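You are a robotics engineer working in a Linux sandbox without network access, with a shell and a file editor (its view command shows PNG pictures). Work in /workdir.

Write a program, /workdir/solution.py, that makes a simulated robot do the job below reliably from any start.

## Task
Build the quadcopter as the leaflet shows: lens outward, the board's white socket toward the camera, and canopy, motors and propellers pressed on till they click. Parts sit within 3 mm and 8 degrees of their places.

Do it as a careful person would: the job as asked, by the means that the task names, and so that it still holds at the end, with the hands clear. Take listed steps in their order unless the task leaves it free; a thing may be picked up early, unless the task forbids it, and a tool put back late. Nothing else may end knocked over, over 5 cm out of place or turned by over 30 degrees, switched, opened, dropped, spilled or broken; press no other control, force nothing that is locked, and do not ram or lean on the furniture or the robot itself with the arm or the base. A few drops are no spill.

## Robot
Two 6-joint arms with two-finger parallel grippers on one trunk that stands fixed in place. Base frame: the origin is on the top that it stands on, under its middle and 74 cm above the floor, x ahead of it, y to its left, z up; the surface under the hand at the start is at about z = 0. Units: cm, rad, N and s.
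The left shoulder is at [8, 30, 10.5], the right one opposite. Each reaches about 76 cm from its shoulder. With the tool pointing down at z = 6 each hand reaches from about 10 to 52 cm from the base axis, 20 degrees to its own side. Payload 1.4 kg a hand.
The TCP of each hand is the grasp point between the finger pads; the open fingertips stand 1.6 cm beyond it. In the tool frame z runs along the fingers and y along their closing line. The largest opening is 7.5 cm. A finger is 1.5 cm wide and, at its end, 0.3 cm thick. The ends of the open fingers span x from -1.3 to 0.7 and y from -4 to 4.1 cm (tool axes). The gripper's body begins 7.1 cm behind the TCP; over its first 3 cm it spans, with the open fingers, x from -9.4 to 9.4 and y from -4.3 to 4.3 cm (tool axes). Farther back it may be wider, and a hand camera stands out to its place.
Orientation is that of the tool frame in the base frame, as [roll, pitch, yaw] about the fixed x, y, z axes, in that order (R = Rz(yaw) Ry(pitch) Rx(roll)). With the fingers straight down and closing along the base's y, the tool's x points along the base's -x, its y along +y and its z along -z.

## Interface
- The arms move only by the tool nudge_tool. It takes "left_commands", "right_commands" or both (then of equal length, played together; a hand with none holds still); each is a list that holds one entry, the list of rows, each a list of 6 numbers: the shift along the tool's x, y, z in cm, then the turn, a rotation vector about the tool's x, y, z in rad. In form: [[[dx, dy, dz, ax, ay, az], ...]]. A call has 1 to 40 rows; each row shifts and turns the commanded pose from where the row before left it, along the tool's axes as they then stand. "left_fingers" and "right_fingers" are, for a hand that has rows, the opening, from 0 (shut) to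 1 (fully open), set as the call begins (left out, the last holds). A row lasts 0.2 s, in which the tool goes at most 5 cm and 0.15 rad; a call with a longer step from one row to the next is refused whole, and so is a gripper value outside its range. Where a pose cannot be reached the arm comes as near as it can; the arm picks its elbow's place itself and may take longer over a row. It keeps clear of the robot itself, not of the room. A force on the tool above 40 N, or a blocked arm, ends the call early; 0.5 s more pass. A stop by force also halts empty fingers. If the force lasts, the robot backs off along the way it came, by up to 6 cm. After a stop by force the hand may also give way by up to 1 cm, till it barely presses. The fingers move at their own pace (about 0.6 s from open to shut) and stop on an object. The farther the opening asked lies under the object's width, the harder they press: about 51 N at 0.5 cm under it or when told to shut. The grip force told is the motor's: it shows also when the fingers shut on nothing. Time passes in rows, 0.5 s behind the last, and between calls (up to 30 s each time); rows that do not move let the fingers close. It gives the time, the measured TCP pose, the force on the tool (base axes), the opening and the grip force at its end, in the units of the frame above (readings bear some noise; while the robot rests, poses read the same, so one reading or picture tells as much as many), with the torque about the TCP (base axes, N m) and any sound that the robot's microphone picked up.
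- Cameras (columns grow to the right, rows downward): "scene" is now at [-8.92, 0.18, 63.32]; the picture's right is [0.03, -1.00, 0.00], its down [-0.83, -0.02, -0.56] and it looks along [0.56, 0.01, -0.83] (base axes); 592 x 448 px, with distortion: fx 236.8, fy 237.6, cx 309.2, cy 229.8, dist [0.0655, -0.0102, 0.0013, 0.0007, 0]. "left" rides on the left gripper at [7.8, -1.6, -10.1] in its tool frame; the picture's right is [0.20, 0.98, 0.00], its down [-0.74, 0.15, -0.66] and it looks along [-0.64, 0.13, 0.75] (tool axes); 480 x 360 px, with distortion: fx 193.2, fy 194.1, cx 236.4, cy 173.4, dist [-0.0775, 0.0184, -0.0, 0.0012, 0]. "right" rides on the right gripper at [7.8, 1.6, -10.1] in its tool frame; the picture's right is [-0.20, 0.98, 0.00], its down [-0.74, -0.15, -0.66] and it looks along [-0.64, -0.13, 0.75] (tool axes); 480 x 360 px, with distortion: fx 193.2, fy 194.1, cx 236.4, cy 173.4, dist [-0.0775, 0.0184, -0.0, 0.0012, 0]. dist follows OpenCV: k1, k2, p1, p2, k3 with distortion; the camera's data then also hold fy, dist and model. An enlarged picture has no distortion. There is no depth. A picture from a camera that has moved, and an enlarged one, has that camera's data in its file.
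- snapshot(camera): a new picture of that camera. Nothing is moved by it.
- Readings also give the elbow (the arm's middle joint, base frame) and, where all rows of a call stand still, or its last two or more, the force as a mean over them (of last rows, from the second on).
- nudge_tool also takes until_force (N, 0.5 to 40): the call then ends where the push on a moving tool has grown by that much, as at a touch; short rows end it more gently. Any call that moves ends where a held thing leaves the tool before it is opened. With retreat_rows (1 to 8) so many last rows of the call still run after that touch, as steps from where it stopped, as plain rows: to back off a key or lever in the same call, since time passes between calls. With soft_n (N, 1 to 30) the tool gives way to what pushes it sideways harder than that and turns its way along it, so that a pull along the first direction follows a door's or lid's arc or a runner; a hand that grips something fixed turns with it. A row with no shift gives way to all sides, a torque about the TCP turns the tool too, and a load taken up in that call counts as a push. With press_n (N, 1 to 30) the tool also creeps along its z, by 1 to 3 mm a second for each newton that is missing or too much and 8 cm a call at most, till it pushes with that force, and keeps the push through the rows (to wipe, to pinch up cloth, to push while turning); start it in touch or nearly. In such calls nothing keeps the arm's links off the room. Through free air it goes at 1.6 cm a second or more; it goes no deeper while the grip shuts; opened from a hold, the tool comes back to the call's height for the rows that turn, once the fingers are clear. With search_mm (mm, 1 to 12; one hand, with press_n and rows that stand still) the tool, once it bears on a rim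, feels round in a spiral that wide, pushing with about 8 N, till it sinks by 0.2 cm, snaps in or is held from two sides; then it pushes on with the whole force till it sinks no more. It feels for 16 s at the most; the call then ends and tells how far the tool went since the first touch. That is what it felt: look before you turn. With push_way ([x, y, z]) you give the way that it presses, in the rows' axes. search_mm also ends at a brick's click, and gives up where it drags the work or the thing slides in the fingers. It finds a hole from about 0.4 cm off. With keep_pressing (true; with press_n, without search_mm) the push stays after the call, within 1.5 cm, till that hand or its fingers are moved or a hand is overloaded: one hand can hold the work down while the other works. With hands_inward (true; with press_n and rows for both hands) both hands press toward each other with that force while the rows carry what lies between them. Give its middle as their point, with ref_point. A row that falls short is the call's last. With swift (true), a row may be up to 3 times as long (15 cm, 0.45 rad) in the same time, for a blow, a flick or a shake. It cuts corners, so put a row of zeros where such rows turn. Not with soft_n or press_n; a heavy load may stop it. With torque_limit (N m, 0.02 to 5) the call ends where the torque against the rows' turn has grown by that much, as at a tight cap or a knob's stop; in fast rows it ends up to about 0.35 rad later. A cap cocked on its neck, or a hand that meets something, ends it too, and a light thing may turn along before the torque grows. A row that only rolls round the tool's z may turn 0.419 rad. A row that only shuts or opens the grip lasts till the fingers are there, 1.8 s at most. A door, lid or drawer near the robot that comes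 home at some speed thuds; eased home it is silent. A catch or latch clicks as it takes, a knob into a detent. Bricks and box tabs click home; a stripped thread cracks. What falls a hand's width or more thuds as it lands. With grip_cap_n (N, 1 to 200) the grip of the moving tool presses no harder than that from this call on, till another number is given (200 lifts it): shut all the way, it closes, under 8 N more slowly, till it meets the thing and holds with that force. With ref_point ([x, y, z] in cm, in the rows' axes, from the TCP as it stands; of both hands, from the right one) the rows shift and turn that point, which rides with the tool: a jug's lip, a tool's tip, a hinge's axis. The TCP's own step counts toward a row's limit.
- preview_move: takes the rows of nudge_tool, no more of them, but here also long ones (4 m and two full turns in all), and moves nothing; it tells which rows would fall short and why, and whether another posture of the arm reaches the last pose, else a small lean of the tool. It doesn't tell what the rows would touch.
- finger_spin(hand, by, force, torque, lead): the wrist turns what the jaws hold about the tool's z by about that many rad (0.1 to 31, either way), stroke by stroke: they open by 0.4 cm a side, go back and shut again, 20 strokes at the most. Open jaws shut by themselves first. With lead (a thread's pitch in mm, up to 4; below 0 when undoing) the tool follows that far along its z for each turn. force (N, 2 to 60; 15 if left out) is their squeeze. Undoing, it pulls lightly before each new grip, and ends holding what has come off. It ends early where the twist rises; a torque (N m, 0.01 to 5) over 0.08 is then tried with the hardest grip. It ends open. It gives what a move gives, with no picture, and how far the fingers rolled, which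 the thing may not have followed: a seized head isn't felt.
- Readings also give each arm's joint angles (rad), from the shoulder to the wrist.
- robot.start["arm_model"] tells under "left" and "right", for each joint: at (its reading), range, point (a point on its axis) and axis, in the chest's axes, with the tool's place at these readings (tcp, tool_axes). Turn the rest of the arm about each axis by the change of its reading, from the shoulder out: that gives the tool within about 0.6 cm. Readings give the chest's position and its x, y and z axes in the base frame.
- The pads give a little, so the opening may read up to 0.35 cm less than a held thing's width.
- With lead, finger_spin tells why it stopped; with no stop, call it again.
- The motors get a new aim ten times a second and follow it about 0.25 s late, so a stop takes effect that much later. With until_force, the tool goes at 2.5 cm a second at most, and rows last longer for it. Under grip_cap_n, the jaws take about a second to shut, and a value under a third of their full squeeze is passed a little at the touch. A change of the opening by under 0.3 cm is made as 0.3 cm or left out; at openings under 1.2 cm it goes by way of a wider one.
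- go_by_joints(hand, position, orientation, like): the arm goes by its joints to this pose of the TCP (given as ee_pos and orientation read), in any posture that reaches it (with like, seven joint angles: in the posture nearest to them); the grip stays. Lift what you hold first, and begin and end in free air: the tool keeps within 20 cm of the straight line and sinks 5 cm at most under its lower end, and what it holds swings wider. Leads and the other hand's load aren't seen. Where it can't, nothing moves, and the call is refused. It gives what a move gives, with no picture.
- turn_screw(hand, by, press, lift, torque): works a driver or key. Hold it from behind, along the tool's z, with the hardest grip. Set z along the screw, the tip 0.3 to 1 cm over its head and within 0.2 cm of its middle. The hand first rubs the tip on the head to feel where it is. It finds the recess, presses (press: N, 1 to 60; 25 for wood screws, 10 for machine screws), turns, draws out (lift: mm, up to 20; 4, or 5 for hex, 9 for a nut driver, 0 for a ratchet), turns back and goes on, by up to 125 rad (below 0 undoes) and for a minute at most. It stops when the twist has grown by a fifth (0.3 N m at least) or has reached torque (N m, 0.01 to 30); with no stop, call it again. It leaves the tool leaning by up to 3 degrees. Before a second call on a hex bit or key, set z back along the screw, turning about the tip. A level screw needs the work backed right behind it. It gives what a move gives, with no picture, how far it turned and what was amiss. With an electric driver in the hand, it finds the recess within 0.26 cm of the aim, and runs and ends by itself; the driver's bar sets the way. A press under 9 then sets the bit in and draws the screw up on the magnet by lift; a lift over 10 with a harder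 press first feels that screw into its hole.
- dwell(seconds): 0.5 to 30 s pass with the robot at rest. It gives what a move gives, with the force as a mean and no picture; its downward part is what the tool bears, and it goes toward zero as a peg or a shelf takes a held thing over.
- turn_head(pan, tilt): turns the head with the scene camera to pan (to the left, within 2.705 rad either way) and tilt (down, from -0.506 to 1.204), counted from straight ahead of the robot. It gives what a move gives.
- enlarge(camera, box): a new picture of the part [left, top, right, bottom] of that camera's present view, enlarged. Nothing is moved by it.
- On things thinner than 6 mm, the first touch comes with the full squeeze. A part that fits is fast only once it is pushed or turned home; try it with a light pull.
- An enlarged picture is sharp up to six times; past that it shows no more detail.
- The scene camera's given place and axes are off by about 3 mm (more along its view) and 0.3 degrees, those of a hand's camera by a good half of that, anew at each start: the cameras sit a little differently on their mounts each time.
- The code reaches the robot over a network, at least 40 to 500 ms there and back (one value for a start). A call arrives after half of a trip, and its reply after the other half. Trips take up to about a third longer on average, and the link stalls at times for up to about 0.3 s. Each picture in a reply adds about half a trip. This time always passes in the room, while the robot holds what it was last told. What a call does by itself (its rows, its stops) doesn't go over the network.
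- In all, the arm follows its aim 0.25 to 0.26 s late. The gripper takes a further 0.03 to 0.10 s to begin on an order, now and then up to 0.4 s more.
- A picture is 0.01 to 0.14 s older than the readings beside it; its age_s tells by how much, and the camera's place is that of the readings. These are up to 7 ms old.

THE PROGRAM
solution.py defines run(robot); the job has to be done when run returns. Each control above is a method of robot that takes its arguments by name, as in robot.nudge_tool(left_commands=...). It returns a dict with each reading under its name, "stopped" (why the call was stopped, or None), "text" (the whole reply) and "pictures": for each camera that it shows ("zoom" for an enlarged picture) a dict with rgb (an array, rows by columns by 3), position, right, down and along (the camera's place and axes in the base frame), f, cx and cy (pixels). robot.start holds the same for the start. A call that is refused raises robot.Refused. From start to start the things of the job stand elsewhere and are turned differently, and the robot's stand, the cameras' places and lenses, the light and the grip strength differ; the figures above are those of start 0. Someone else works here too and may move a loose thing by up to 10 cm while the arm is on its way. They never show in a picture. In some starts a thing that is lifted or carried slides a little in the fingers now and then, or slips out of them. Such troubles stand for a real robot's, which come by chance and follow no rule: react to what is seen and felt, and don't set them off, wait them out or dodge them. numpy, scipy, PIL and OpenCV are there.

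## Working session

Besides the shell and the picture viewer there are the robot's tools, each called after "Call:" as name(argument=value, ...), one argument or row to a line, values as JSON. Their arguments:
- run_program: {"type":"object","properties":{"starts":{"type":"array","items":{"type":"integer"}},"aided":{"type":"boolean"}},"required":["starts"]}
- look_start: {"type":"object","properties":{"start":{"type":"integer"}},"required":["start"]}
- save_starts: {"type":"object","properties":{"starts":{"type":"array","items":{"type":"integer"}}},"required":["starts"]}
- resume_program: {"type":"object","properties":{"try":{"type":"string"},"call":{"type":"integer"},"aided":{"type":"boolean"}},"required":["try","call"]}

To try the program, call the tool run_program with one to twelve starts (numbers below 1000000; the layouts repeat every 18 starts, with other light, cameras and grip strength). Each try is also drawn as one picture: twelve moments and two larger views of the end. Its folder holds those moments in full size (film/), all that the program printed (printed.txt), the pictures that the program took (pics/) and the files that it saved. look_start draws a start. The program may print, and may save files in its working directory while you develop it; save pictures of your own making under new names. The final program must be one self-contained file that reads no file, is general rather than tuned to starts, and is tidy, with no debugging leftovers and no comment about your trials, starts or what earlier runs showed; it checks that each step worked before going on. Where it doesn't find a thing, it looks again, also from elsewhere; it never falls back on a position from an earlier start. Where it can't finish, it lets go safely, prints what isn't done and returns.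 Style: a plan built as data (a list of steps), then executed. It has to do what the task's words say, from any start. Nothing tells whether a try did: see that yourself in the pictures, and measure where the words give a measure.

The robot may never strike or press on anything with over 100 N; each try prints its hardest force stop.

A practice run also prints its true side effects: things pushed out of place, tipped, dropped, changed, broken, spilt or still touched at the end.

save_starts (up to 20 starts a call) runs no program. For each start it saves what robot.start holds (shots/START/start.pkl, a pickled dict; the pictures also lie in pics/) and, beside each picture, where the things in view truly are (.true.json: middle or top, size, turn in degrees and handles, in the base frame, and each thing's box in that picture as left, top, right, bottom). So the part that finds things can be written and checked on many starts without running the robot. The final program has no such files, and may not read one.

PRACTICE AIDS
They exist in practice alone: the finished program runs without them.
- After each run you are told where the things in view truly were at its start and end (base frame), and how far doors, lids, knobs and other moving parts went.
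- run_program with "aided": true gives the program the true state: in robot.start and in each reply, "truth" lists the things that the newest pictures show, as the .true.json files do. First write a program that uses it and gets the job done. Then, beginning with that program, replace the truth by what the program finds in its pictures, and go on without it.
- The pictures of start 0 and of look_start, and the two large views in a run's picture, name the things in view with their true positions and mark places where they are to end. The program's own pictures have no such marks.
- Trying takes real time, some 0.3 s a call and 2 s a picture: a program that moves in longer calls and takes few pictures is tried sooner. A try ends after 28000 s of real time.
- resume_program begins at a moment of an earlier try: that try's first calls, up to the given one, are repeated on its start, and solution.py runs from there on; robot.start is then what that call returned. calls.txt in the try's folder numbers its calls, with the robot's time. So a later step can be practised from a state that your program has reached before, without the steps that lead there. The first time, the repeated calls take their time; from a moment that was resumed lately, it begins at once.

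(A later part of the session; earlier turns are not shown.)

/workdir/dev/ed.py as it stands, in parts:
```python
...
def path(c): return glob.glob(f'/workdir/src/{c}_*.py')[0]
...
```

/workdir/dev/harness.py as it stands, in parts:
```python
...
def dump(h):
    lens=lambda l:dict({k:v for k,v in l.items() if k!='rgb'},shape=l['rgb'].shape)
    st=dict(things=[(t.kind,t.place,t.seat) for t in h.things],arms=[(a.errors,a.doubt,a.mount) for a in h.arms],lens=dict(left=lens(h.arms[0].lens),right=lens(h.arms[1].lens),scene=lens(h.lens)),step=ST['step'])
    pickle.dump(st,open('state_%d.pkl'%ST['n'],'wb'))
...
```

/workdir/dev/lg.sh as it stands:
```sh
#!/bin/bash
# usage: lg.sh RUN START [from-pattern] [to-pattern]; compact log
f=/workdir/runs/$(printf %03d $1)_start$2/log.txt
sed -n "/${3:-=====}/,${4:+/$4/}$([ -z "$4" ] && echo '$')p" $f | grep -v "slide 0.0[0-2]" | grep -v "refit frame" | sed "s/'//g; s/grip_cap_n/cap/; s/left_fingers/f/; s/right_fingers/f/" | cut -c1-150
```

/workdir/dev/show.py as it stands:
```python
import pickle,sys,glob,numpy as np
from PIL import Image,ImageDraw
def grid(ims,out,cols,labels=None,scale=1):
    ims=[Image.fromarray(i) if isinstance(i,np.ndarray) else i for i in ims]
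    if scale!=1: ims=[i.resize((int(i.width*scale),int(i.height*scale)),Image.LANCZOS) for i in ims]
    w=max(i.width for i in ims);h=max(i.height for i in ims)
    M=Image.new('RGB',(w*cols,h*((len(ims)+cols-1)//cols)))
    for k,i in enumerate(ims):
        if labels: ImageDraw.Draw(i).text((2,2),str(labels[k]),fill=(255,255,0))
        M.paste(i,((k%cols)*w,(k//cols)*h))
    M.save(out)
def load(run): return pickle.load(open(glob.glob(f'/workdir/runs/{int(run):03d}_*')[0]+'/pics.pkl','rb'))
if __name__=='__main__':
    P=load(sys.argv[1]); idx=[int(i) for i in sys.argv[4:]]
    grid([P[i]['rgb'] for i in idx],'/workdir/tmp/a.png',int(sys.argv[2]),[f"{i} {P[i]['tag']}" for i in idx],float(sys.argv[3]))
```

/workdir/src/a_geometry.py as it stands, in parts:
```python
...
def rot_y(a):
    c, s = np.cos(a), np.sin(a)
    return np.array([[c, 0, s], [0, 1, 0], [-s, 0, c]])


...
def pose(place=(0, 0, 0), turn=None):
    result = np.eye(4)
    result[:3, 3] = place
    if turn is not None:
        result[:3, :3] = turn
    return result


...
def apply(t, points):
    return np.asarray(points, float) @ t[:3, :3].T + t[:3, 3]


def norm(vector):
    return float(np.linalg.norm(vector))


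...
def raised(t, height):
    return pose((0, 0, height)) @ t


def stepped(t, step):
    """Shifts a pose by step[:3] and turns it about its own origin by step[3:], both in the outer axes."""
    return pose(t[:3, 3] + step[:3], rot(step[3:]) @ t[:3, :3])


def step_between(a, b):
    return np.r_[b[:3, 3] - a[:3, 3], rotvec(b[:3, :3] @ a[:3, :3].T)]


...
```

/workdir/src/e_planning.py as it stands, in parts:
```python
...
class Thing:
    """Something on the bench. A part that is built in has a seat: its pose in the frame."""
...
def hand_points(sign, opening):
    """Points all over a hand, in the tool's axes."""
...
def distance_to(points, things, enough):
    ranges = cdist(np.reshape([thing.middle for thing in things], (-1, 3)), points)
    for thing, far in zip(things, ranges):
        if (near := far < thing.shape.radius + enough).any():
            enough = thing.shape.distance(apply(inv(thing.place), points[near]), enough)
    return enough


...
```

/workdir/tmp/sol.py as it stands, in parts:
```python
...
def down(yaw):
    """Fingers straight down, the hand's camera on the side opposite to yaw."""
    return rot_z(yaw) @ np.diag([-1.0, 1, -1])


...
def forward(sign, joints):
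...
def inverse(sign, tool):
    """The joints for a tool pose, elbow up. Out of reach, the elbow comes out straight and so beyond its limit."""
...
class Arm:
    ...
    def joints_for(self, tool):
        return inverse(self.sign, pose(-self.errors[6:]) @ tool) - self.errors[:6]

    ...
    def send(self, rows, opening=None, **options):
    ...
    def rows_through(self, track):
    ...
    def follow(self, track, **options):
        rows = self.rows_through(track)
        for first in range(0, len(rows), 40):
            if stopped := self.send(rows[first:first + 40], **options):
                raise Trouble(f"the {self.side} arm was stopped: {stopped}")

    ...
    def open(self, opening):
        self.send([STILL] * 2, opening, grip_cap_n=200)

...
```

View /workdir/tmp/a.png

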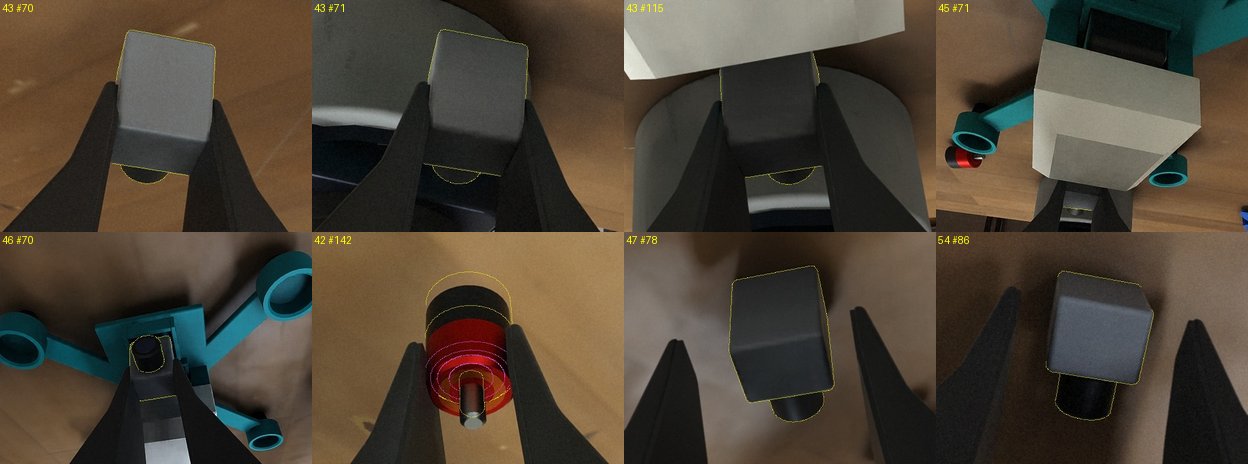

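```bash
cd /workdir; dev/lg.sh 24 45 "front left motor" "Trouble" | cut -c1-120 | tail -8; dev/lg.sh 24 45 "front left prop" "Trouble" | cut -c1-120; dev/lg.sh 24 45 "front left prop" "rear left prop" | grep "MOVE\|f: 0.0\|recognise\|Trouble" | cut -c1-100 | tail -n +5 | head -40;  dev/lg.sh 24 45 "rear left prop" "Trouble" | cut -c1-120
```

```text
269 t401 L1  -> [15.25 11.40 3.38] F-0 1 1 w3.36 g0  
  #134 touch motor m0.69 n490 [-0.05 -0.04 0.05] [-0.22 -0.05 -0.16]
miss [-0.13 0.02 0.02] [-0.17 0.12 -0.40]
271 t404 L5 {cap: 35, f: 0.0} -> [15.29 11.46 3.34] F0 1 -0 w1.68 g30  
272 t405 L3  -> [15.19 11.49 7.28] F0 1 -1 w1.68 g30  
  #135 load motor m0.65 n395 [0.01 0.02 -0.04] [-0.07 -0.09 0.61]
grip [-0.03 0.01 -0.01 -0.00 -0.01 -0.00]
Trouble there is no free way for the left arm 
===== front left propeller step 13 call 454 wall 1289
MOVE right False 1.81 0.48 2.98
455 t683 R19 {f: 0.41} -> [-0.67 -19.65 6.43] F0 1 1 w3.09 g0  
guess blue 1.02 1.05 0.99 [-0.88 -19.36 0.48] yaw45 tilt1
guess blue 0.81 0.77 0.86 [-0.82 -19.31 1.50] yaw45 tilt176
  #214 recognise blue m1.02 n0 [-0.52 -0.20 0.46] [-1.10 1.70 -0.54]
room 0.44 1.26
457 t685 R2  -> [-1.15 -19.51 3.56] F1 0 1 w3.09 g0  
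  #215 touch blue m0.98 n325 [0.00 -0.03 0.03] [-0.04 0.05 -0.06]
miss [0.03 -0.16 -0.81] [-0.06 0.41 0.09]
459 t686 R1  -> [-1.20 -19.60 3.35] F1 -0 1 w3.09 g0  {right hand out of reach, approached as far as the arm can: "row 1
  #216 touch blue m0.98 n324 [-0.05 -0.06 -0.04] [-0.17 0.01 0.20]
miss [0.03 -0.12 -0.64] [-0.16 0.33 0.06]
461 t688 R1  -> [-1.20 -19.60 3.34] F-1 -1 0 w3.09 g0  {right hand out of reach, approached as far as the arm can: "row 
  #217 touch blue m0.96 n337 [0.00 0.01 -0.01] [-0.09 -0.18 0.03]
miss [0.02 -0.11 -0.64] [-0.21 0.19 0.08]
463 t689 R1  -> [-1.20 -19.61 3.34] F1 -0 0 w3.09 g0  {right hand out of reach, approached as far as the arm can: "row 1
  #218 touch blue m0.96 n334 [-0.00 -0.00 0.01] [0.10 0.12 -0.01]
miss [0.03 -0.10 -0.63] [-0.11 0.31 0.07]
465 t691 R1  -> [-1.20 -19.61 3.34] F0 1 0 w3.09 g0  {right hand out of reach, approached as far as the arm can: "row 1 
  #219 touch blue m0.98 n322 [-0.00 0.00 0.01] [-0.00 0.03 0.01]
miss [0.02 -0.10 -0.63] [-0.11 0.35 0.08]
467 t693 R5 {cap: 35, f: 0.0} -> [-1.29 -19.85 3.43] F1 -0 -0 w0.00 g12 stopped in row 1 (right hand): the force on the 
Trouble the fingers did not close on the blue 
MOVE right False 1.02 0.48 4.00
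  #221 recognise blue m1.00 n0 [-0.49 -0.19 0.49] [0.28 -0.36 0.40]
491 t722 R5 {cap: 35, f: 0.0} -> [-1.32 -19.48 4.86] F-1 -0 0 w0.00 g0  {stops so far: 1, the hardes
Trouble the fingers did not close on the blue 
MOVE left False 18.86 17.72 5.39
  #228 recognise blue m0.95 n0 [0.49 -1.40 0.27] [-0.75 -2.32 -179.42]
515 t752 L5 {cap: 35, f: 0.0} -> [0.83 -18.66 12.39] F0 -0 1 w0.00 g24  {stops so far: 1, the hardes
Trouble the fingers did not close on the blue 
MOVE right False 10.98 12.29 5.54
  #235 recognise blue m1.00 n0 [-0.55 -0.08 0.51] [0.50 -0.38 0.41]
537 t779 R5 {cap: 35, f: 0.0} -> [-1.41 -19.52 3.77] F1 0 0 w0.00 g27  {stops so far: 1, the hardest
Trouble the fingers did not close on the blue 
MOVE right False 13.00 11.72 6.63
  #242 recognise blue m0.99 n0 [-0.41 -0.27 0.51] [0.11 -0.23 0.50]
561 t807 R5 {cap: 35, f: 0.0} -> [-0.90 -19.24 5.65] F0 -0 -0 w0.00 g26  {stops so far: 1, the harde
Trouble the fingers did not close on the blue 
MOVE left False 7.07 6.30 5.73
  #249 recognise blue m0.95 n0 [0.42 -1.08 0.28] [-0.33 -1.23 0.59]
585 t838 L5 {cap: 35, f: 0.0} -> [-2.26 -21.17 10.40] F0 -0 0 w0.00 g18  {stops so far: 1, the harde
Trouble the fingers did not close on the blue 
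MOVE left False 19.03 17.72 7.90
  #256 recognise blue m0.92 n0 [0.50 -1.46 0.30] [-1.10 -2.57 -179.34]
607 t866 L5 {cap: 35, f: 0.0} -> [0.88 -18.26 12.04] F-1 -1 0 w0.00 g24  {stops so far: 1, the harde
Trouble the fingers did not close on the blue 
MOVE right False 18.95 18.29 7.95
  #263 recognise blue m0.92 n0 [-0.58 -0.17 0.44] [-3.27 1.51 -179.39]
629 t896 R5 {cap: 35, f: 0.0} -> [-1.04 -19.76 2.93] F0 1 -0 w1.41 g30  {stops so far: 1, the hardes
===== rear left propeller step 14 call 651 wall 1773
652 t933 R9 {f: 1.0} -> [10.32 -23.71 12.40] F-0 -1 1 w7.50 g0  {stops so far: 1, the hardest at 40 N}
guess orange 0.31 0.28 0.34 [12.43 -21.55 0.74] yaw97 tilt89
guess orange 0.30 0.18 0.42 [13.73 -21.12 0.61] yaw-80 tilt98
  #281 recognise orange m0.31 n0 [-0.28 -0.36 0.73] [-5.93 88.10 6.60]
Trouble the orange is not where it was 
```

```bash
cd /workdir; dev/lg.sh 24 47 "rear left motor" "no free spot" | grep -v "^guess [pfbco]" | sed 's/survey.*can([^)]*)/survey/; s/ora(.*//' | cut -c1-130
```

```text
===== rear left motor step 10 call 306 wall 727
MOVE left True 30.00 42.81 6.54
307 t354 L34 {f: 0.45} -> [19.48 16.36 18.40] F1 0 0 w3.36 g0  {left hand out of reach, approached as far as the arm can: row 4 (r
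  #155 recognise motor m0.00 n0 [0.00 0.00 0.00] [0.00 0.00 0.00]
Trouble the motor is not where it was 
309 t360 L24  -> [25.56 30.21 32.78] F0 -0 1 w3.36 g0  
guess motor 0.58 0.38 0.78 [23.70 31.52 0.90] yaw56 tilt90
guess motor 0.71 0.66 0.76 [23.07 46.19 0.90] yaw130 tilt90
  #156 survey res(39.7,25.2,0.6) fra(17.3,2.8,2.0) pla(30.3,-19.0,0.8) mot(24.0,45.0,0.9L) mot(25.0,32.2,0.9L) 
MOVE left True 24.00 43.08 8.92
322 t369 L11 {f: 0.45} -> [26.02 32.28 6.75] F-1 -0 1 w3.36 g0  
guess motor 0.91 0.92 0.90 [23.35 30.59 0.79] yaw125 tilt90
  #157 recognise motor m0.91 n0 [-0.35 -0.93 -0.12] [0.25 0.17 0.26]
room 0.29 1.58
324 t370 L3  -> [25.46 31.53 3.41] F-0 -1 1 w3.36 g0  
  #158 touch motor m0.79 n482 [0.04 -0.11 0.11] [0.24 -0.52 -0.72]
miss [0.03 -0.11 -0.87] [0.28 -0.47 -0.89]
326 t371 L1  -> [25.60 31.52 2.45] F-0 -0 0 w3.36 g0  
  #159 touch motor m0.76 n473 [0.02 0.00 0.06] [0.02 -0.51 -0.19]
miss [-0.10 -0.11 0.15] [0.23 -0.51 -0.64]
328 t372 L1  -> [25.46 31.32 2.46] F2 -0 -0 w3.36 g0  
  #160 touch motor m0.75 n473 [0.02 0.02 -0.05] [-0.09 -0.60 -0.02]
miss [0.04 0.12 0.11] [-0.21 -0.90 0.12]
330 t374 L5 {cap: 35, f: 0.0} -> [25.51 31.35 2.46] F-0 -0 -0 w1.67 g32  
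331 t376 L3  -> [25.61 31.36 6.32] F1 1 -1 w1.67 g32  
  #161 load motor m0.80 n433 [-0.05 -0.00 0.11] [-0.58 1.40 -0.29]
grip [0.09 0.02 -0.18 0.00 0.02 0.00]
333 t377 L26  -> [18.83 29.79 15.12] F1 -0 1 w1.67 g32  {left hand out of reach, approached as far as the arm can: row 5 (row 5: j
  #162 load motor m0.74 n433 [0.00 0.00 -0.01] [0.05 0.05 -0.03]
335 t380 L22 {until_force: 12} -> [18.37 26.33 10.88] F1 1 1 w1.67 g32  {left hand out of reach, approached as far as the arm can:
336 t381 L8 {press_n: 2} -> [18.37 26.33 10.88] F0 -0 0 w1.67 g32  {left hand out of reach, approached as far as the arm can: "row
landed [-0.98 5.73 8.19 0.28 0.56 1.19]
337 t382 L2 {cap: 200, f: 0.33} -> [18.34 26.30 10.89] F1 -0 1 w2.47 g0  
338 t383 L3  -> [18.39 26.37 14.84] F0 -1 -1 w2.47 g0  
  #163 recognise motor m0.00 n0 [0.00 0.00 0.00] [0.00 0.00 0.00]
Trouble the motor is not where it was 
340 t386 L7  -> [25.60 29.79 32.58] F-0 -1 1 w2.47 g0  
guess motor 0.70 0.66 0.75 [23.08 46.19 0.90] yaw131 tilt90
guess motor 0.67 0.55 0.78 [25.24 26.27 0.90] yaw166 tilt90
  #164 survey res(39.7,25.2,0.6) fra(17.3,2.8,2.0) pla(30.3,-19.0,0.8) mot(24.0,45.0,0.9L) mot(23.7,26.4,0.9L) 
MOVE left True 0.00 0.00 7.62
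353 t400 L7 {f: 0.45} -> [24.16 26.86 6.57] F-1 0 0 w3.37 g0  
guess motor 0.80 0.79 0.81 [24.99 25.62 0.55] yaw175 tilt89
  #165 recognise motor m0.80 n0 [-0.25 -0.65 -0.36] [179.39 -14.74 -1.48]
room 0.59 0.81
355 t402 L3  -> [23.76 25.60 3.08] F0 0 0 w3.37 g0  
  #166 touch motor m0.74 n573 [-0.09 -0.11 0.12] [0.06 -0.02 -0.96]
miss [0.01 0.11 -0.89] [-0.08 0.09 -0.92]
357 t403 L1  -> [23.87 25.66 2.12] F0 0 1 w3.37 g0  
  #167 touch motor m0.76 n573 [0.03 0.10 0.04] [0.03 -0.12 0.16]
miss [-0.06 0.14 0.09] [0.17 0.05 -0.36]
359 t405 L5 {cap: 35, f: 0.0} -> [23.82 25.61 2.07] F1 0 1 w1.70 g31  
360 t406 L3  -> [23.97 25.53 6.03] F0 -0 -1 w1.70 g31  
  #168 load motor m0.75 n413 [-0.01 0.01 -0.00] [0.12 0.09 -0.26]
grip [0.03 0.01 -0.14 -0.01 -0.00 0.01]
362 t409 L9  -> [18.07 18.44 6.43] F2 1 0 w1.70 g31  
  #169 load motor m0.76 n412 [0.01 -0.01 -0.00] [-0.03 0.02 -0.45]
364 t411 L3 {until_force: 12} -> [18.12 18.68 2.87] F-0 0 0 w1.70 g31  
365 t413 L8 {press_n: 2} -> [18.08 18.71 2.47] F-1 -0 1 w1.70 g31  
landed [-0.08 0.27 0.24 -0.00 0.00 0.01]
366 t414 L2 {cap: 200, f: 0.33} -> [18.04 18.73 2.43] F0 -0 -0 w2.50 g0  
367 t415 L3  -> [18.08 18.77 6.39] F-0 0 -1 w2.50 g0  
guess motor 0.75 0.73 0.76 [18.53 19.77 0.56] yaw46 tilt90
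  #170 recognise motor m0.75 n0 [-0.33 0.54 -0.35] [102.17 148.17 0.14]
MOVE right True 42.09 36.54 7.33
369 t420 L12  -> [25.62 29.95 32.98] F-0 -0 -1 w2.50 g0  
370 t424 R18 {f: 0.45} -> [14.86 18.70 7.98] F-0 1 2 w3.37 g0  
guess motor 0.65 0.51 0.79 [19.02 19.83 0.99] yaw56 tilt91
  #171 recognise motor m0.65 n0 [0.49 0.06 0.08] [-103.54 -147.20 -1.11]
room 1.14 1.99
372 t425 R2  -> [14.94 19.04 5.20] F0 0 1 w3.37 g0  
  #172 touch motor m0.71 n482 [-0.34 -0.04 -0.02] [-0.01 -0.03 0.12]
miss [-0.18 -0.06 -0.91] [-0.03 -0.12 -0.30]
374 t426 R1  -> [14.67 18.96 4.31] F1 0 1 w3.37 g0  
  #173 touch motor m0.70 n472 [-0.06 -0.01 0.00] [0.10 0.00 -0.15]
miss [0.03 0.05 -0.03] [-0.20 -0.07 0.33]
376 t428 R5 {cap: 35, f: 0.0} -> [14.66 18.99 4.26] F0 0 0 w1.66 g32  
377 t429 R3  -> [14.53 18.87 8.00] F0 1 -2 w1.66 g32  
  #174 load motor m0.80 n345 [0.01 -0.00 0.11] [0.17 0.06 -0.15]
grip [-0.11 -0.00 -0.07 -0.00 0.00 0.00]
379 t436 R29  -> [13.12 16.13 8.17] F1 -2 -1 w1.66 g32  
  #175 load motor m0.77 n345 [0.01 -0.00 0.02] [-0.07 -0.23 0.02]
381 t437 R3 {until_force: 12} -> [13.16 16.27 7.78] F0 -3 1 w1.66 g32 stopped in row 3 (right hand): the force on the tool changed
Trouble the right arm was stopped: stopped in row 3 (right hand): the force on the tool changed by as much as was asked (hand on t
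382 t439 R3  -> [13.47 16.18 10.93] F-1 0 -0 w1.66 g32  
Trouble there is no free spot for the motor 
```

```bash
cd /workdir; grep -h "out of reach" runs/02[34]*/log.txt | sed 's/.*can[:\x27 ]*//' | cut -c1-330 | sed 's/[0-9.]\+/N/g' | sort | uniq -c | sort -rn | head -12; echo; grep -m3 "out of reach" runs/024_start47/log.txt | cut -c1-700; grep -m1 "out of reach" runs/024_start45/log.txt | cut -c1-600; grep "^467 \|^515 " runs/024_start45/log.txt | cut -c1-400;  grep -c "out of reach" runs/02[34]*/log.txt | tr '\n' ' '
```

```text
     30 "row N (row N: the arm would meet the robot's body; short by N cm and N rad)"}
     19 "row N (row N: the arm would meet the robot's body; short by N cm and N rad)", 'stops so far': 'N, the hardest at N N'}
     18 row N (row N: the arm would meet the other arm; short by N cm and N rad)', 'stops so far': 'N, the hardest at N N'}
      6 row N (row N: joint N at its end (N is at the shoulder); short by N cm and N rad)'}
      1 row N (row N: the arm would meet the other arm; short by N cm and N rad)'}
      1 "row N (row N: the arm would meet the robot's body; short by N cm and N rad)", 'stopped in row N (right hand)': "the force on the tool changed by as much as was asked (hand on the robot's body); the commanded pose now lies on the row's line, as far along as the tool got"}

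96 t111 R2  -> [10.66 -14.47 4.73] F0 -1 -1 w6.60 g0  {'right hand out of reach, approached as far as the arm can': "row 2 (row 2: the arm would meet the robot's body; short by 0.5 cm and 0.0 rad)"}
98 t112 R1  -> [10.66 -14.47 4.71] F0 -0 0 w6.60 g0  {'right hand out of reach, approached as far as the arm can': "row 1 (row 1: the arm would meet the robot's body; short by 1.5 cm and 0.017 rad)"}
100 t113 R1  -> [10.66 -14.48 4.71] F0 0 1 w6.60 g0  {'right hand out of reach, approached as far as the arm can': "row 1 (row 1: the arm would meet the robot's body; short by 1.4 cm and 0.017 rad)"}
128 t186 L10  -> [12.15 -0.17 6.22] F-1 1 -1 w1.80 g34  {'left hand out of reach, approached as far as the arm can': 'row 5 (row 5: joint 6 at its end (1 is at the shoulder); short by 0.5 cm and 0.087 rad)'}
467 t693 R5 {'grip_cap_n': 35, 'right_fingers': 0.0} -> [-1.29 -19.85 3.43] F1 -0 -0 w0.00 g12 stopped in row 1 (right hand): the force on the tool passed its limit at 40 N (the readings are from after the stop); the commanded pose is now the measured one {'stops so far': '1, the hardest at 40 N', 'stopped in row 1 (right hand)': 'the force on the tool passed its limit at 40 N (the readings are fr
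515 t752 L5 {'grip_cap_n': 35, 'left_fingers': 0.0} -> [0.83 -18.66 12.39] F0 -0 1 w0.00 g24  {'stops so far': '1, the hardest at 40 N'}
runs/023_start36/log.txt:0 runs/023_start37/log.txt:0 runs/023_start38/log.txt:2 runs/023_start39/log.txt:0 runs/024_start41/log.txt:0 runs/024_start42/log.txt:2 runs/024_start43/log.txt:3 runs/024_start44/log.txt:2 runs/024_start45/log.txt:42 runs/024_start46/log.txt:0 runs/024_start47/log.txt:14 runs/024_start54/log.txt:10 
```

```bash
cd /workdir; grep "out of reach" runs/02[34]*/log.txt | python3 -c "
import sys,re
last=None
for l in sys.stdin:
    m=re.match(r'runs/\d+_start(\d+)/log.txt:(\d+) t\d+ (\w+) .*?-> (\[.*?\]).*?\(row (\d+): (.*?); short by (.*?)\)',l)
    s,n,h,p,r,why,by=m.groups(); k=(s,h[0],why,tuple(round(float(x)/3) for x in p[1:-1].split()))
    if k!=last: print(s,n,h,p,'row',r,why[-18:],by)
    last=k
"; grep -rl preview_move dev runs/0*/printed.txt 2>/dev/null | head; python3 - <<'E'
import pickle
s=pickle.load(open('/workdir/shots/9/start.pkl','rb'))
print({k:v for k,v in s['arm_model']['left'].items()} if isinstance(s['arm_model']['left'],dict) else s['arm_model']['left'])
E
```

```text
38 433 R7 [10.88 4.10 9.93] row 2 s at the shoulder) 0.7 cm and 0.07 rad
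42 231 L3 [21.57 17.80 4.75] row 3 t the robot's body 0.9 cm and 0.0 rad
43 409 R30 [9.22 -12.97 13.34] row 5 s at the shoulder) 1.2 cm and 0.017 rad
43 410 R27 [12.02 -14.05 7.08] row 17 t the robot's body 0.4 cm and 0.105 rad
44 209 L3 [21.42 -11.90 3.97] row 3 meet the other arm 0.5 cm and 0.0 rad
44 210 L8 [21.47 -11.91 3.37] row 3 t the robot's body 0.0 cm and 0.0 rad
45 128 L10 [12.15 -0.17 6.22] row 5 s at the shoulder) 0.5 cm and 0.087 rad
45 459 R1 [-1.20 -19.60 3.35] row 1 t the robot's body 0.6 cm and 0.0 rad
45 481 R2 [-1.40 -19.40 4.91] row 2 t the robot's body 1.2 cm and 0.0 rad
45 503 L23 [0.92 -18.61 12.48] row 22 meet the other arm 4.1 cm and 0.122 rad
45 527 R2 [-1.50 -19.44 3.87] row 2 t the robot's body 0.4 cm and 0.0 rad
45 551 R2 [-0.92 -19.24 5.84] row 1 t the robot's body 0.7 cm and 0.0 rad
45 573 L22 [-2.19 -21.13 10.55] row 22 meet the other arm 3.2 cm and 0.0 rad
45 595 L23 [0.97 -18.23 12.13] row 22 meet the other arm 3.9 cm and 0.105 rad
45 621 R1 [-1.10 -19.69 3.03] row 1 t the robot's body 0.3 cm and 0.0 rad
47 96 R2 [10.66 -14.47 4.73] row 2 t the robot's body 0.5 cm and 0.0 rad
47 126 L1 [13.58 -15.14 3.78] row 1 t the robot's body 0.7 cm and 0.0 rad
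47 307 L34 [19.48 16.36 18.40] row 4 s at the shoulder) 0.4 cm and 0.0 rad
47 333 L26 [18.83 29.79 15.12] row 5 s at the shoulder) 0.7 cm and 0.017 rad
47 335 L22 [18.37 26.33 10.88] row 9 t the robot's body 0.6 cm and 0.087 rad
47 381 R3 [13.16 16.27 7.78] row 2 t the robot's body 0.6 cm and 0.0 rad
54 203 L3 [16.42 17.46 4.13] row 3 t the robot's body 0.8 cm and 0.0 rad
runs/003_start5/printed.txt
{'at': [0.00401, 0.42883, 0.0, 1.36502, 1.33902, 1.56382, 0.00733], 'range': [[-2.58309, 3.01942], [-1.53589, 2.05949], [0.0, 0.0], [0.03491, 3.05433], [-1.53589, 1.53589], [0.03491, 3.10669], [-2.05949, 2.05949]], 'point': [[6.0, 30.0, -4.09], [8.0, 29.99, 0.0], [8.0, 29.99, 0.0], [18.98, 29.94, 24.01], [44.2, 29.84, 24.44], [48.21, 29.83, 17.07], [44.29, 29.82, 13.51]], 'axis': [[0.0, 0.0, -1.0], [0.0041, 1.0, 0.0], [0.0, 0.0, 0.0], [0.0041, 1.0, 0.0], [0.0041, 1.0, 0.0], [1.0, -0.0041, 0.0085], [-0.0085, 0.0071, 0.9999]], 'slides': [False, False, False, False, False, False, False], 'tcp': [40.0, 29.71, 0.37], 'tool_axes': [[-1.0, -0.0033, -0.0085], [-0.0033, 1.0, -0.0071], [0.0085, -0.0071, -0.9999]]}
```

```bash
cd /workdir; grep -n -i -A3 "preview" runs/003_start5/printed.txt | cut -c1-700 | head -20; grep -n "^ *30[6-9]\b\|^ *33[2-5]\b" runs/024_start47/calls.txt | cut -c1-300; grep "^307 \|^333 " runs/024_start47/log.txt | cut -c1-500; ls runs/024_start47 | head -30 | tr '\n' ' '
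```

```text
54:preview_move 0.17s clock None [] None
55-{'stopped': None, 'text': 'left hand would fall short: row 1 (row 1: joint 4 at its end (1 is at the shoulder); short by 21.0 cm and 0.0 rad; no clear posture reaches the last pose from here; it does with the tool turned by [0.192, -0.192, 0.0] rad about the base axes)', 'left hand would fall short': 'row 1 (row 1: joint 4 at its end (1 is at the shoulder); short by 21.0 cm and 0.0 rad; no clear posture reaches the last pose from here; it does with the tool turned by [0.192, -0.192, 0.0] rad about the base axes)', 'truth': [{'name': 'quadcopter frame', 'centre': [27.8, 1.4, 2.0], 'size': [14.8, 14.8, 4.0], 'yaw': 99.0, 'tilt': 0, 'foot_top_z': [0.0, 4.1]}, {'name': 'flight battery', 'cent
56-go_by_joints 1.16s clock 11.5 [] None
57-clock: 11.5
306:306 351.5 s enlarge
307:307 353.9 s nudge_tool
308:308 353.9 s enlarge
309:309 359.6 s nudge_tool
332:332 375.6 s enlarge
333:333 377.3 s nudge_tool
334:334 377.3 s enlarge
335:335 380.3 s nudge_tool
307 t354 L34 {'left_fingers': 0.45} -> [19.48 16.36 18.40] F1 0 0 w3.36 g0  {'left hand out of reach, approached as far as the arm can': 'row 4 (row 4: joint 4 at its end (1 is at the shoulder); short by 0.4 cm and 0.0 rad)'}
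333 t377 L26  -> [18.83 29.79 15.12] F1 -0 1 w1.67 g32  {'left hand out of reach, approached as far as the arm can': 'row 5 (row 5: joint 4 at its end (1 is at the shoulder); short by 0.7 cm and 0.017 rad)'}
calls.txt film film.png fits log.txt pics printed.txt solution.py state_0.pkl state_14.pkl state_157.pkl state_202.pkl state_23.pkl state_254.pkl state_306.pkl state_32.pkl state_66.pkl state_92.pkl 
```

```bash
cd /workdir; cat > dev/exp3.py <<'E'
import sys,re,time; sys.path.insert(0,'/workdir/dev')
import devtools as D
from devtools import *
D.log=lambda *a:None
def go(robot):
    arms=[Arm(robot,s,robot.start['pictures'][s]) for s in SIDES]; rng=np.random.default_rng(1); out=[]; t0=time.time()
    for a in arms: a.follow(a.arc(a.joints,PARKED,4.5))
    for a,N,op in((arms[0],1100,3.0),(arms[1],400,3.0),(arms[0],300,7.5)):
        a.send([STILL]*3,op); n=0
        while n<N and time.time()-t0<1500:
            p=np.array([rng.uniform(-6,32),a.sign*rng.uniform(-30,48),rng.uniform(1.5,5)])
            if min(norm(p[:2]-(6,30)),norm(p[:2]-(6,-30)),norm(p[:2])+6)>25: continue
            T=pose(p,down(rng.uniform(-PI,PI))@rot_y(rng.uniform(-.8,.8)))
            js=[a.joints_for(raised(T,h)) for h in(0,4,8,12)]
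            if min(map(room,js))<0.06: continue
            d=distance_to(apply(T,hand_points(a.sign,op)),[Thing('robot',pose())],20)
            if d<-3 or d>12: continue
            mid=js[-1].copy(); mid[1:]=PARKED[1:]
            track=list(np.linspace(a.joints,mid,5)[1:])+list(np.linspace(mid,js[-1],9)[1:])+js[2::-1]
            try: r=robot.preview_move(**{a.side+'_commands':[a.rows_through(track)]})
            except robot.Refused as e: print('refused',e); n+=1; continue
            out.append((a.sign,op,T,np.array(track),r['text'],a.joints)); n+=1
            if len(out)<4: print(r['text'][:400])
    pickle.dump(out,open('probe.pkl','wb')); print(len(out),time.time()-t0)
E
cat > solution.py <<'E'
import os
os.environ['OMP_NUM_THREADS']=os.environ['OPENBLAS_NUM_THREADS']='1'
import sys; sys.path.insert(0,'/workdir/dev')
def run(robot):
    import exp3
    exp3.go(robot)
E
```

```text
(no output)
```

Call:
run_program(
  starts=[9],
)

```text
start 9: the program ran to its end; ended at 357 s after 1805 calls; force stops 0; side effects: none; picture: runs/025_start9/film.png
truly, at the start (base frame, cm): quadcopter frame middle [17.1, 1.7, 2.0], turned -93.0 degrees; flight battery middle [30.1, 33.4, 0.8], turned 117.0 degrees; flight board middle [35.1, 16.6, 1.9], turned -60.0 degrees; flight camera middle [40.3, 24.8, 1.2], turned 50.0 degrees; quadcopter motor middle [30.1, 2.3, 0.9], turned -177.0 degrees; quadcopter motor middle [17.5, 12.8, 0.9], turned -59.0 degrees; quadcopter motor middle [30.3, -4.0, 0.9], turned -124.0 degrees; quadcopter motor middle [5.8, 10.4, 0.9], turned -67.0 degrees; orange propeller middle [38.3, -28.0, 0.6], turned 141.0 degrees; blue propeller middle [-0.5, -19.6, 0.6], turned -135.0 degrees; orange propeller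 middle [12.7, -21.7, 0.6], turned 91.0 degrees; blue propeller middle [24.4, -27.1, 1.5], turned 161.0 degrees; white canopy middle [35.4, -12.8, 1.3], turned -88.0 degrees; board rest middle [35.1, 16.6, 0.7], turned -60.0 degrees; propeller board middle [25.3, -25.6, 0.8], turned -88.0 degrees; quadcopter leaflet middle [50.9, 0.0, 13.3], turned -90.0 degrees
truly, at the end (base frame, cm): quadcopter frame middle [17.1, 1.7, 2.0], turned -93.0 degrees; flight battery middle [30.1, 33.4, 0.8], turned 117.0 degrees; flight board middle [35.1, 16.6, 1.9], turned -60.0 degrees; flight camera middle [40.3, 24.8, 1.2], turned 50.0 degrees; quadcopter motor middle [30.1, 2.3, 0.9], turned -177.0 degrees; quadcopter motor middle [17.5, 12.8, 0.9], turned -59.0 degrees; quadcopter motor middle [30.3, -4.0, 0.9], turned -124.0 degrees; quadcopter motor middle [5.8, 10.4, 0.9], turned -67.0 degrees; orange propeller middle [38.3, -28.0, 0.6], turned 141.0 degrees; blue propeller middle [-0.5, -19.6, 0.6], turned -135.0 degrees; orange propeller middle [12.7, -21.7, 0.6], turned 91.0 degrees; blue propeller middle [24.4, -27.1, 1.5], turned 161.0 degrees; white canopy middle [35.4, -12.8, 1.3], turned -88.0 degrees; propeller board middle [25.3, -25.6, 0.8], turned -88.0 degrees; board rest middle [35.1, 16.6, 0.7], turned -60.0 degrees
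every row is in reach
every row is in reach
every row is in reach
1800 556.4177918434143
```

```bash
cd /workdir; cat > tmp/k1.py <<'E'
import sys,re; sys.path.insert(0,'/workdir/dev')
from devtools import *
P=pickle.load(open('/workdir/runs/025_start9/probe.pkl','rb'))
def parse(t):
    m=re.search(r'\(row (\d+): (.*?); short by ([\d.]+) cm and ([\d.]+)',t); return m and (int(m[1]),m[2],float(m[3]),float(m[4]))
if __name__=='__main__':
    print(Counter((p[0],p[1],(parse(p[4]) or (0,''))[1][-16:],(parse(p[4]) or (0,''))[0]) for p in P).most_common(40))
    for p in [p for p in P if parse(p[4])][:5]: print(p[4][:420])
E
python3 tmp/k1.py
```

```text
[((1, 3.0, '', 0), 827), ((-1, 3.0, '', 0), 296), ((1, 7.5, '', 0), 213), ((1, 3.0, "the robot's body", 15), 99), ((1, 3.0, "the robot's body", 14), 68), ((-1, 3.0, "the robot's body", 15), 41), ((1, 7.5, "the robot's body", 15), 37), ((1, 3.0, "the robot's body", 11), 25), ((-1, 3.0, "the robot's body", 14), 23), ((1, 3.0, "the robot's body", 13), 21), ((1, 7.5, "the robot's body", 14), 16), ((1, 3.0, "the robot's body", 9), 13), ((-1, 3.0, "the robot's body", 13), 11), ((1, 3.0, "the robot's body", 10), 10), ((1, 7.5, "the robot's body", 13), 10), ((-1, 3.0, "the robot's body", 11), 9), ((1, 3.0, "the robot's body", 7), 8), ((1, 3.0, 'et the other arm', 12), 8), ((1, 3.0, "the robot's body", 12), 8), ((1, 3.0, "the robot's body", 8), 7), ((-1, 3.0, "the robot's body", 8), 5), ((1, 7.5, "the robot's body", 8), 5), ((1, 7.5, "the robot's body", 10), 5), ((-1, 3.0, "the robot's body", 12), 4), ((1, 7.5, "the robot's body", 11), 4), ((1, 3.0, 'et the other arm', 15), 3), ((-1, 3.0, "the robot's body", 7), 3), ((-1, 3.0, "the robot's body", 9), 3), ((1, 7.5, 'et the other arm', 12), 3), ((1, 7.5, "the robot's body", 12), 3), ((1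, 3.0, 'et the other arm', 14), 2), ((-1, 3.0, "the robot's body", 10), 2), ((-1, 3.0, 'et the other arm', 13), 2), ((1, 7.5, "the robot's body", 7), 2), ((1, 3.0, 'et the other arm', 13), 1), ((-1, 3.0, 'et the other arm', 14), 1), ((1, 7.5, 'et the other arm', 11), 1), ((1, 7.5, "the robot's body", 9), 1)]
left hand would fall short: row 10, 11, 12, 13, 14, 15 (row 10: the arm would meet the robot's body; short by 0.8 cm and 0.017 rad; another posture of the arm reaches the last pose)
left hand would fall short: row 15 (row 15: the arm would meet the robot's body; short by 0.4 cm and 0.0 rad; no clear posture reaches the last pose from here; it does with the tool turned by [-0.209, 0.0, -0.157] rad about the base axes)
left hand would fall short: row 15 (row 15: the arm would meet the robot's body; short by 1.8 cm and 0.0 rad; no clear posture reaches the last pose from here; it does with the tool turned by [-0.14, 0.175, -0.122] rad about the base axes)
left hand would fall short: row 14, 15 (row 14: the arm would meet the robot's body; short by 1.1 cm and 0.0 rad; no clear posture reaches the last pose from here; it does with the tool turned by [0.175, -0.192, 0.0] rad about the base axes)
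left hand would fall short: row 15 (row 15: the arm would meet the robot's body; short by 3.7 cm and 0.0 rad; no clear posture reaches the last pose from here)
```

```bash
cd /workdir; cat > tmp/k2.py <<'E'
import sys; sys.path.insert(0,'/workdir/tmp')
from k1 import *
import matplotlib; matplotlib.use('Agg'); import matplotlib.pyplot as plt
E
python3 tmp/k2.py 2>&1 | tail -1; cat > tmp/k2.py <<'E'
import sys; sys.path.insert(0,'/workdir/tmp')
from k1 import *
M=np.diag([1,-1,1,1.])
B=[];F=[];O=[]
for sign,op,T,track,text,j0 in P:
    r=parse(text); mir=lambda T:T if sign>0 else M@T@M
    if not r: F.append((op,mir(T),track[-1])); continue
    a,b=forward(sign,track[r[0]-2]),forward(sign,track[r[0]-1]); st=step_between(a,b); k=1-r[2]/max(norm(st[:3]),1e-3)
    if k<0 or r[2]<0.05: continue
    X=stepped(a,st*k); (B if 'body' in r[1] else O).append((op,mir(X),inverse(sign,X),r[0]))
if __name__=='__main__':
    sh=SHAPES['robot']
    def near(op,T):
        pts=apply(T,hp:=hand_points(1,op)); d=np.array([(pts@s.planes[:,:3].T+s.planes[:,3]).max(1) for s in sh.solids]); i,j=np.unravel_index(d.argmin(),d.shape); return d[i,j],i,hp[j],pts[j]
    nb=[near(b[0],b[1]) for b in B]; nf=[near(f[0],f[1]) for f in F]
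    for i in range(len(sh.solids)):
        print(i,'boundary',len(x:=[n[0] for n in nb if n[1]==i]),np.percentile(x,[0,10,50,90,100]).round(1) if x else '','free',len(x:=[n[0] for n in nf if n[1]==i]),np.percentile(x,[0,5,10,50]).round(1) if x else '')
    im=np.full((900,1000,3),255,'u1'); px=lambda p:(int(500-p[1]*9),int(600-p[0]*14*9/14*1.0-0))
    for s in sh.solids: cv2.polylines(im,[cv2.convexHull(np.array([px(c) for c in s.corners],np.int32))],True,(0,0,0))
    for f in F: cv2.circle(im,px(f[1][:3,3]),2,(0,170,0),-1)
    for b in B: cv2.circle(im,px(b[1][:3,3]),3,(0,0,255) if b[1][2,3]<6 else (255,0,255),-1)
    for b in O: cv2.circle(im,px(b[1][:3,3]),3,(255,0,0),-1)
    cv2.imwrite('/workdir/tmp/a.png',im[280:700])
    for b,n in sorted(zip(B,nb),key=lambda x:-x[1][0])[:14]: print(b[1][:3,3].round(1),'x',b[1][:3,0].round(1),'z',b[1][:3,2].round(1),'d%.1f'%n[0],n[1],n[2].round(1),'j',b[2].round(1))
E
python3 tmp/k2.py
```

```text
ModuleNotFoundError: No module named 'matplotlib'
0 boundary 0  free 61 [0.3 0.9 1.  5. ]
1 boundary 257 [-3.  -2.7 -1.4  0.3  3.7] free 372 [-2.6 -1.2 -0.6  1.6]
2 boundary 1 [1.6 1.6 1.6 1.6 1.6] free 57 [-0.1  1.6  1.8  5. ]
3 boundary 14 [-1.  -0.4  0.8  2.   2.3] free 19 [0.  0.4 0.9 2.2]
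4 boundary 4 [0.5 0.7 1.6 2.2 2.3] free 312 [0.4 2.  2.6 5. ]
5 boundary 137 [-2.7 -2.  -0.9  2.2  3.6] free 515 [-2.4 -0.7 -0.1  3.3]
[  7.7 -15.5  14.2] x [ 0.7 -0.2  0.7] z [ 0.7 -0.2 -0.7] d3.7 1 [ -4.4  -3.6 -27. ] j [ 1.9  0.7  1.2  1.3  2.3 -1.5]
[15.2 10.9  4.8] x [ 0.8 -0.3  0.4] z [ 0.4 -0.2 -0.9] d3.6 5 [ -9.4  -4.3 -10.1] j [ 1.6 -0.5  2.6  0.8  2.  -1.9]
[-2.8 46.1  6.5] x [-0.8  0.1  0.6] z [-0.6  0.1 -0.8] d3.6 5 [ -5.1  -4.3 -10.1] j [-1.3 -0.4  2.6  1.   2.2 -1.4]
[  4.7 -15.    7.3] x [-0.7 -0.4  0.6] z [-0.5 -0.3 -0.8] d3.5 1 [-3.3  5.9 -5. ] j [1.3 0.5 1.7 0.8 1.  1.9]
[11.8 47.5  7.5] x [0.7 0.3 0.6] z [ 0.6  0.2 -0.8] d3.4 5 [-9.4  4.3 -8.6] j [-2.1 -0.4  2.6  1.   0.9  1.4]
[14.1 46.3  7.7] x [0.8 0.2 0.6] z [ 0.6  0.1 -0.8] d3.3 5 [-6.5  4.3 -7.1] j [-1.9 -0.4  2.6  1.1  0.9  1.4]
[11.  46.2  3.6] x [0.9 0.3 0.3] z [ 0.2  0.1 -1. ] d3.1 5 [ -9.4   4.3 -10.1] j [-1.8 -0.5  2.6  1.   1.3  1.7]
[ 8.6 11.1  3.4] x [ 0.8 -0.6  0.2] z [ 0.2 -0.1 -1. ] d3.0 5 [ -9.4  -4.3 -10.1] j [ 1.9 -0.5  2.6  0.9  1.8 -1.9]
[17.4  7.1  4.4] x [-0.4  0.6 -0.7] z [ 0.3 -0.6 -0.7] d2.9 5 [ 10.2   0.4 -13. ] j [ 1.1 -0.5  2.7  0.2  1.6  0.1]
[10.7  4.6  4.7] x [ 0.   0.7 -0.7] z [-0.  -0.7 -0.7] d2.8 5 [ 10.2  -3.6 -13. ] j [ 1.3 -0.5  2.7  0.2  1.3 -0.2]
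[16.5 44.   3.9] x [-0.7 -0.1 -0.7] z [ 0.7  0.1 -0.7] d2.7 5 [ -0.8  -3.6 -16.9] j [-1.4 -0.6  2.7  0.8  0.9 -1.2]
[15.6  8.6  4.1] x [-0.5  0.6 -0.6] z [ 0.4 -0.5 -0.8] d2.6 5 [ 10.2   0.4 -13. ] j [ 1.3 -0.5  2.7  0.4  1.8  0.3]
[13.4 47.3  5.6] x [0.9 0.2 0.5] z [ 0.4  0.1 -0.9] d2.5 5 [-9.4  6.  -6. ] j [-1.8 -0.4  2.6  1.   1.1  1.6]
[17.5 13.6  5. ] x [ 0.9 -0.2  0.4] z [ 0.4 -0.1 -0.9] d2.5 5 [ -9.4  -4.3 -10.1] j [ 1.5 -0.5  2.6  0.9  2.  -1.9]
```

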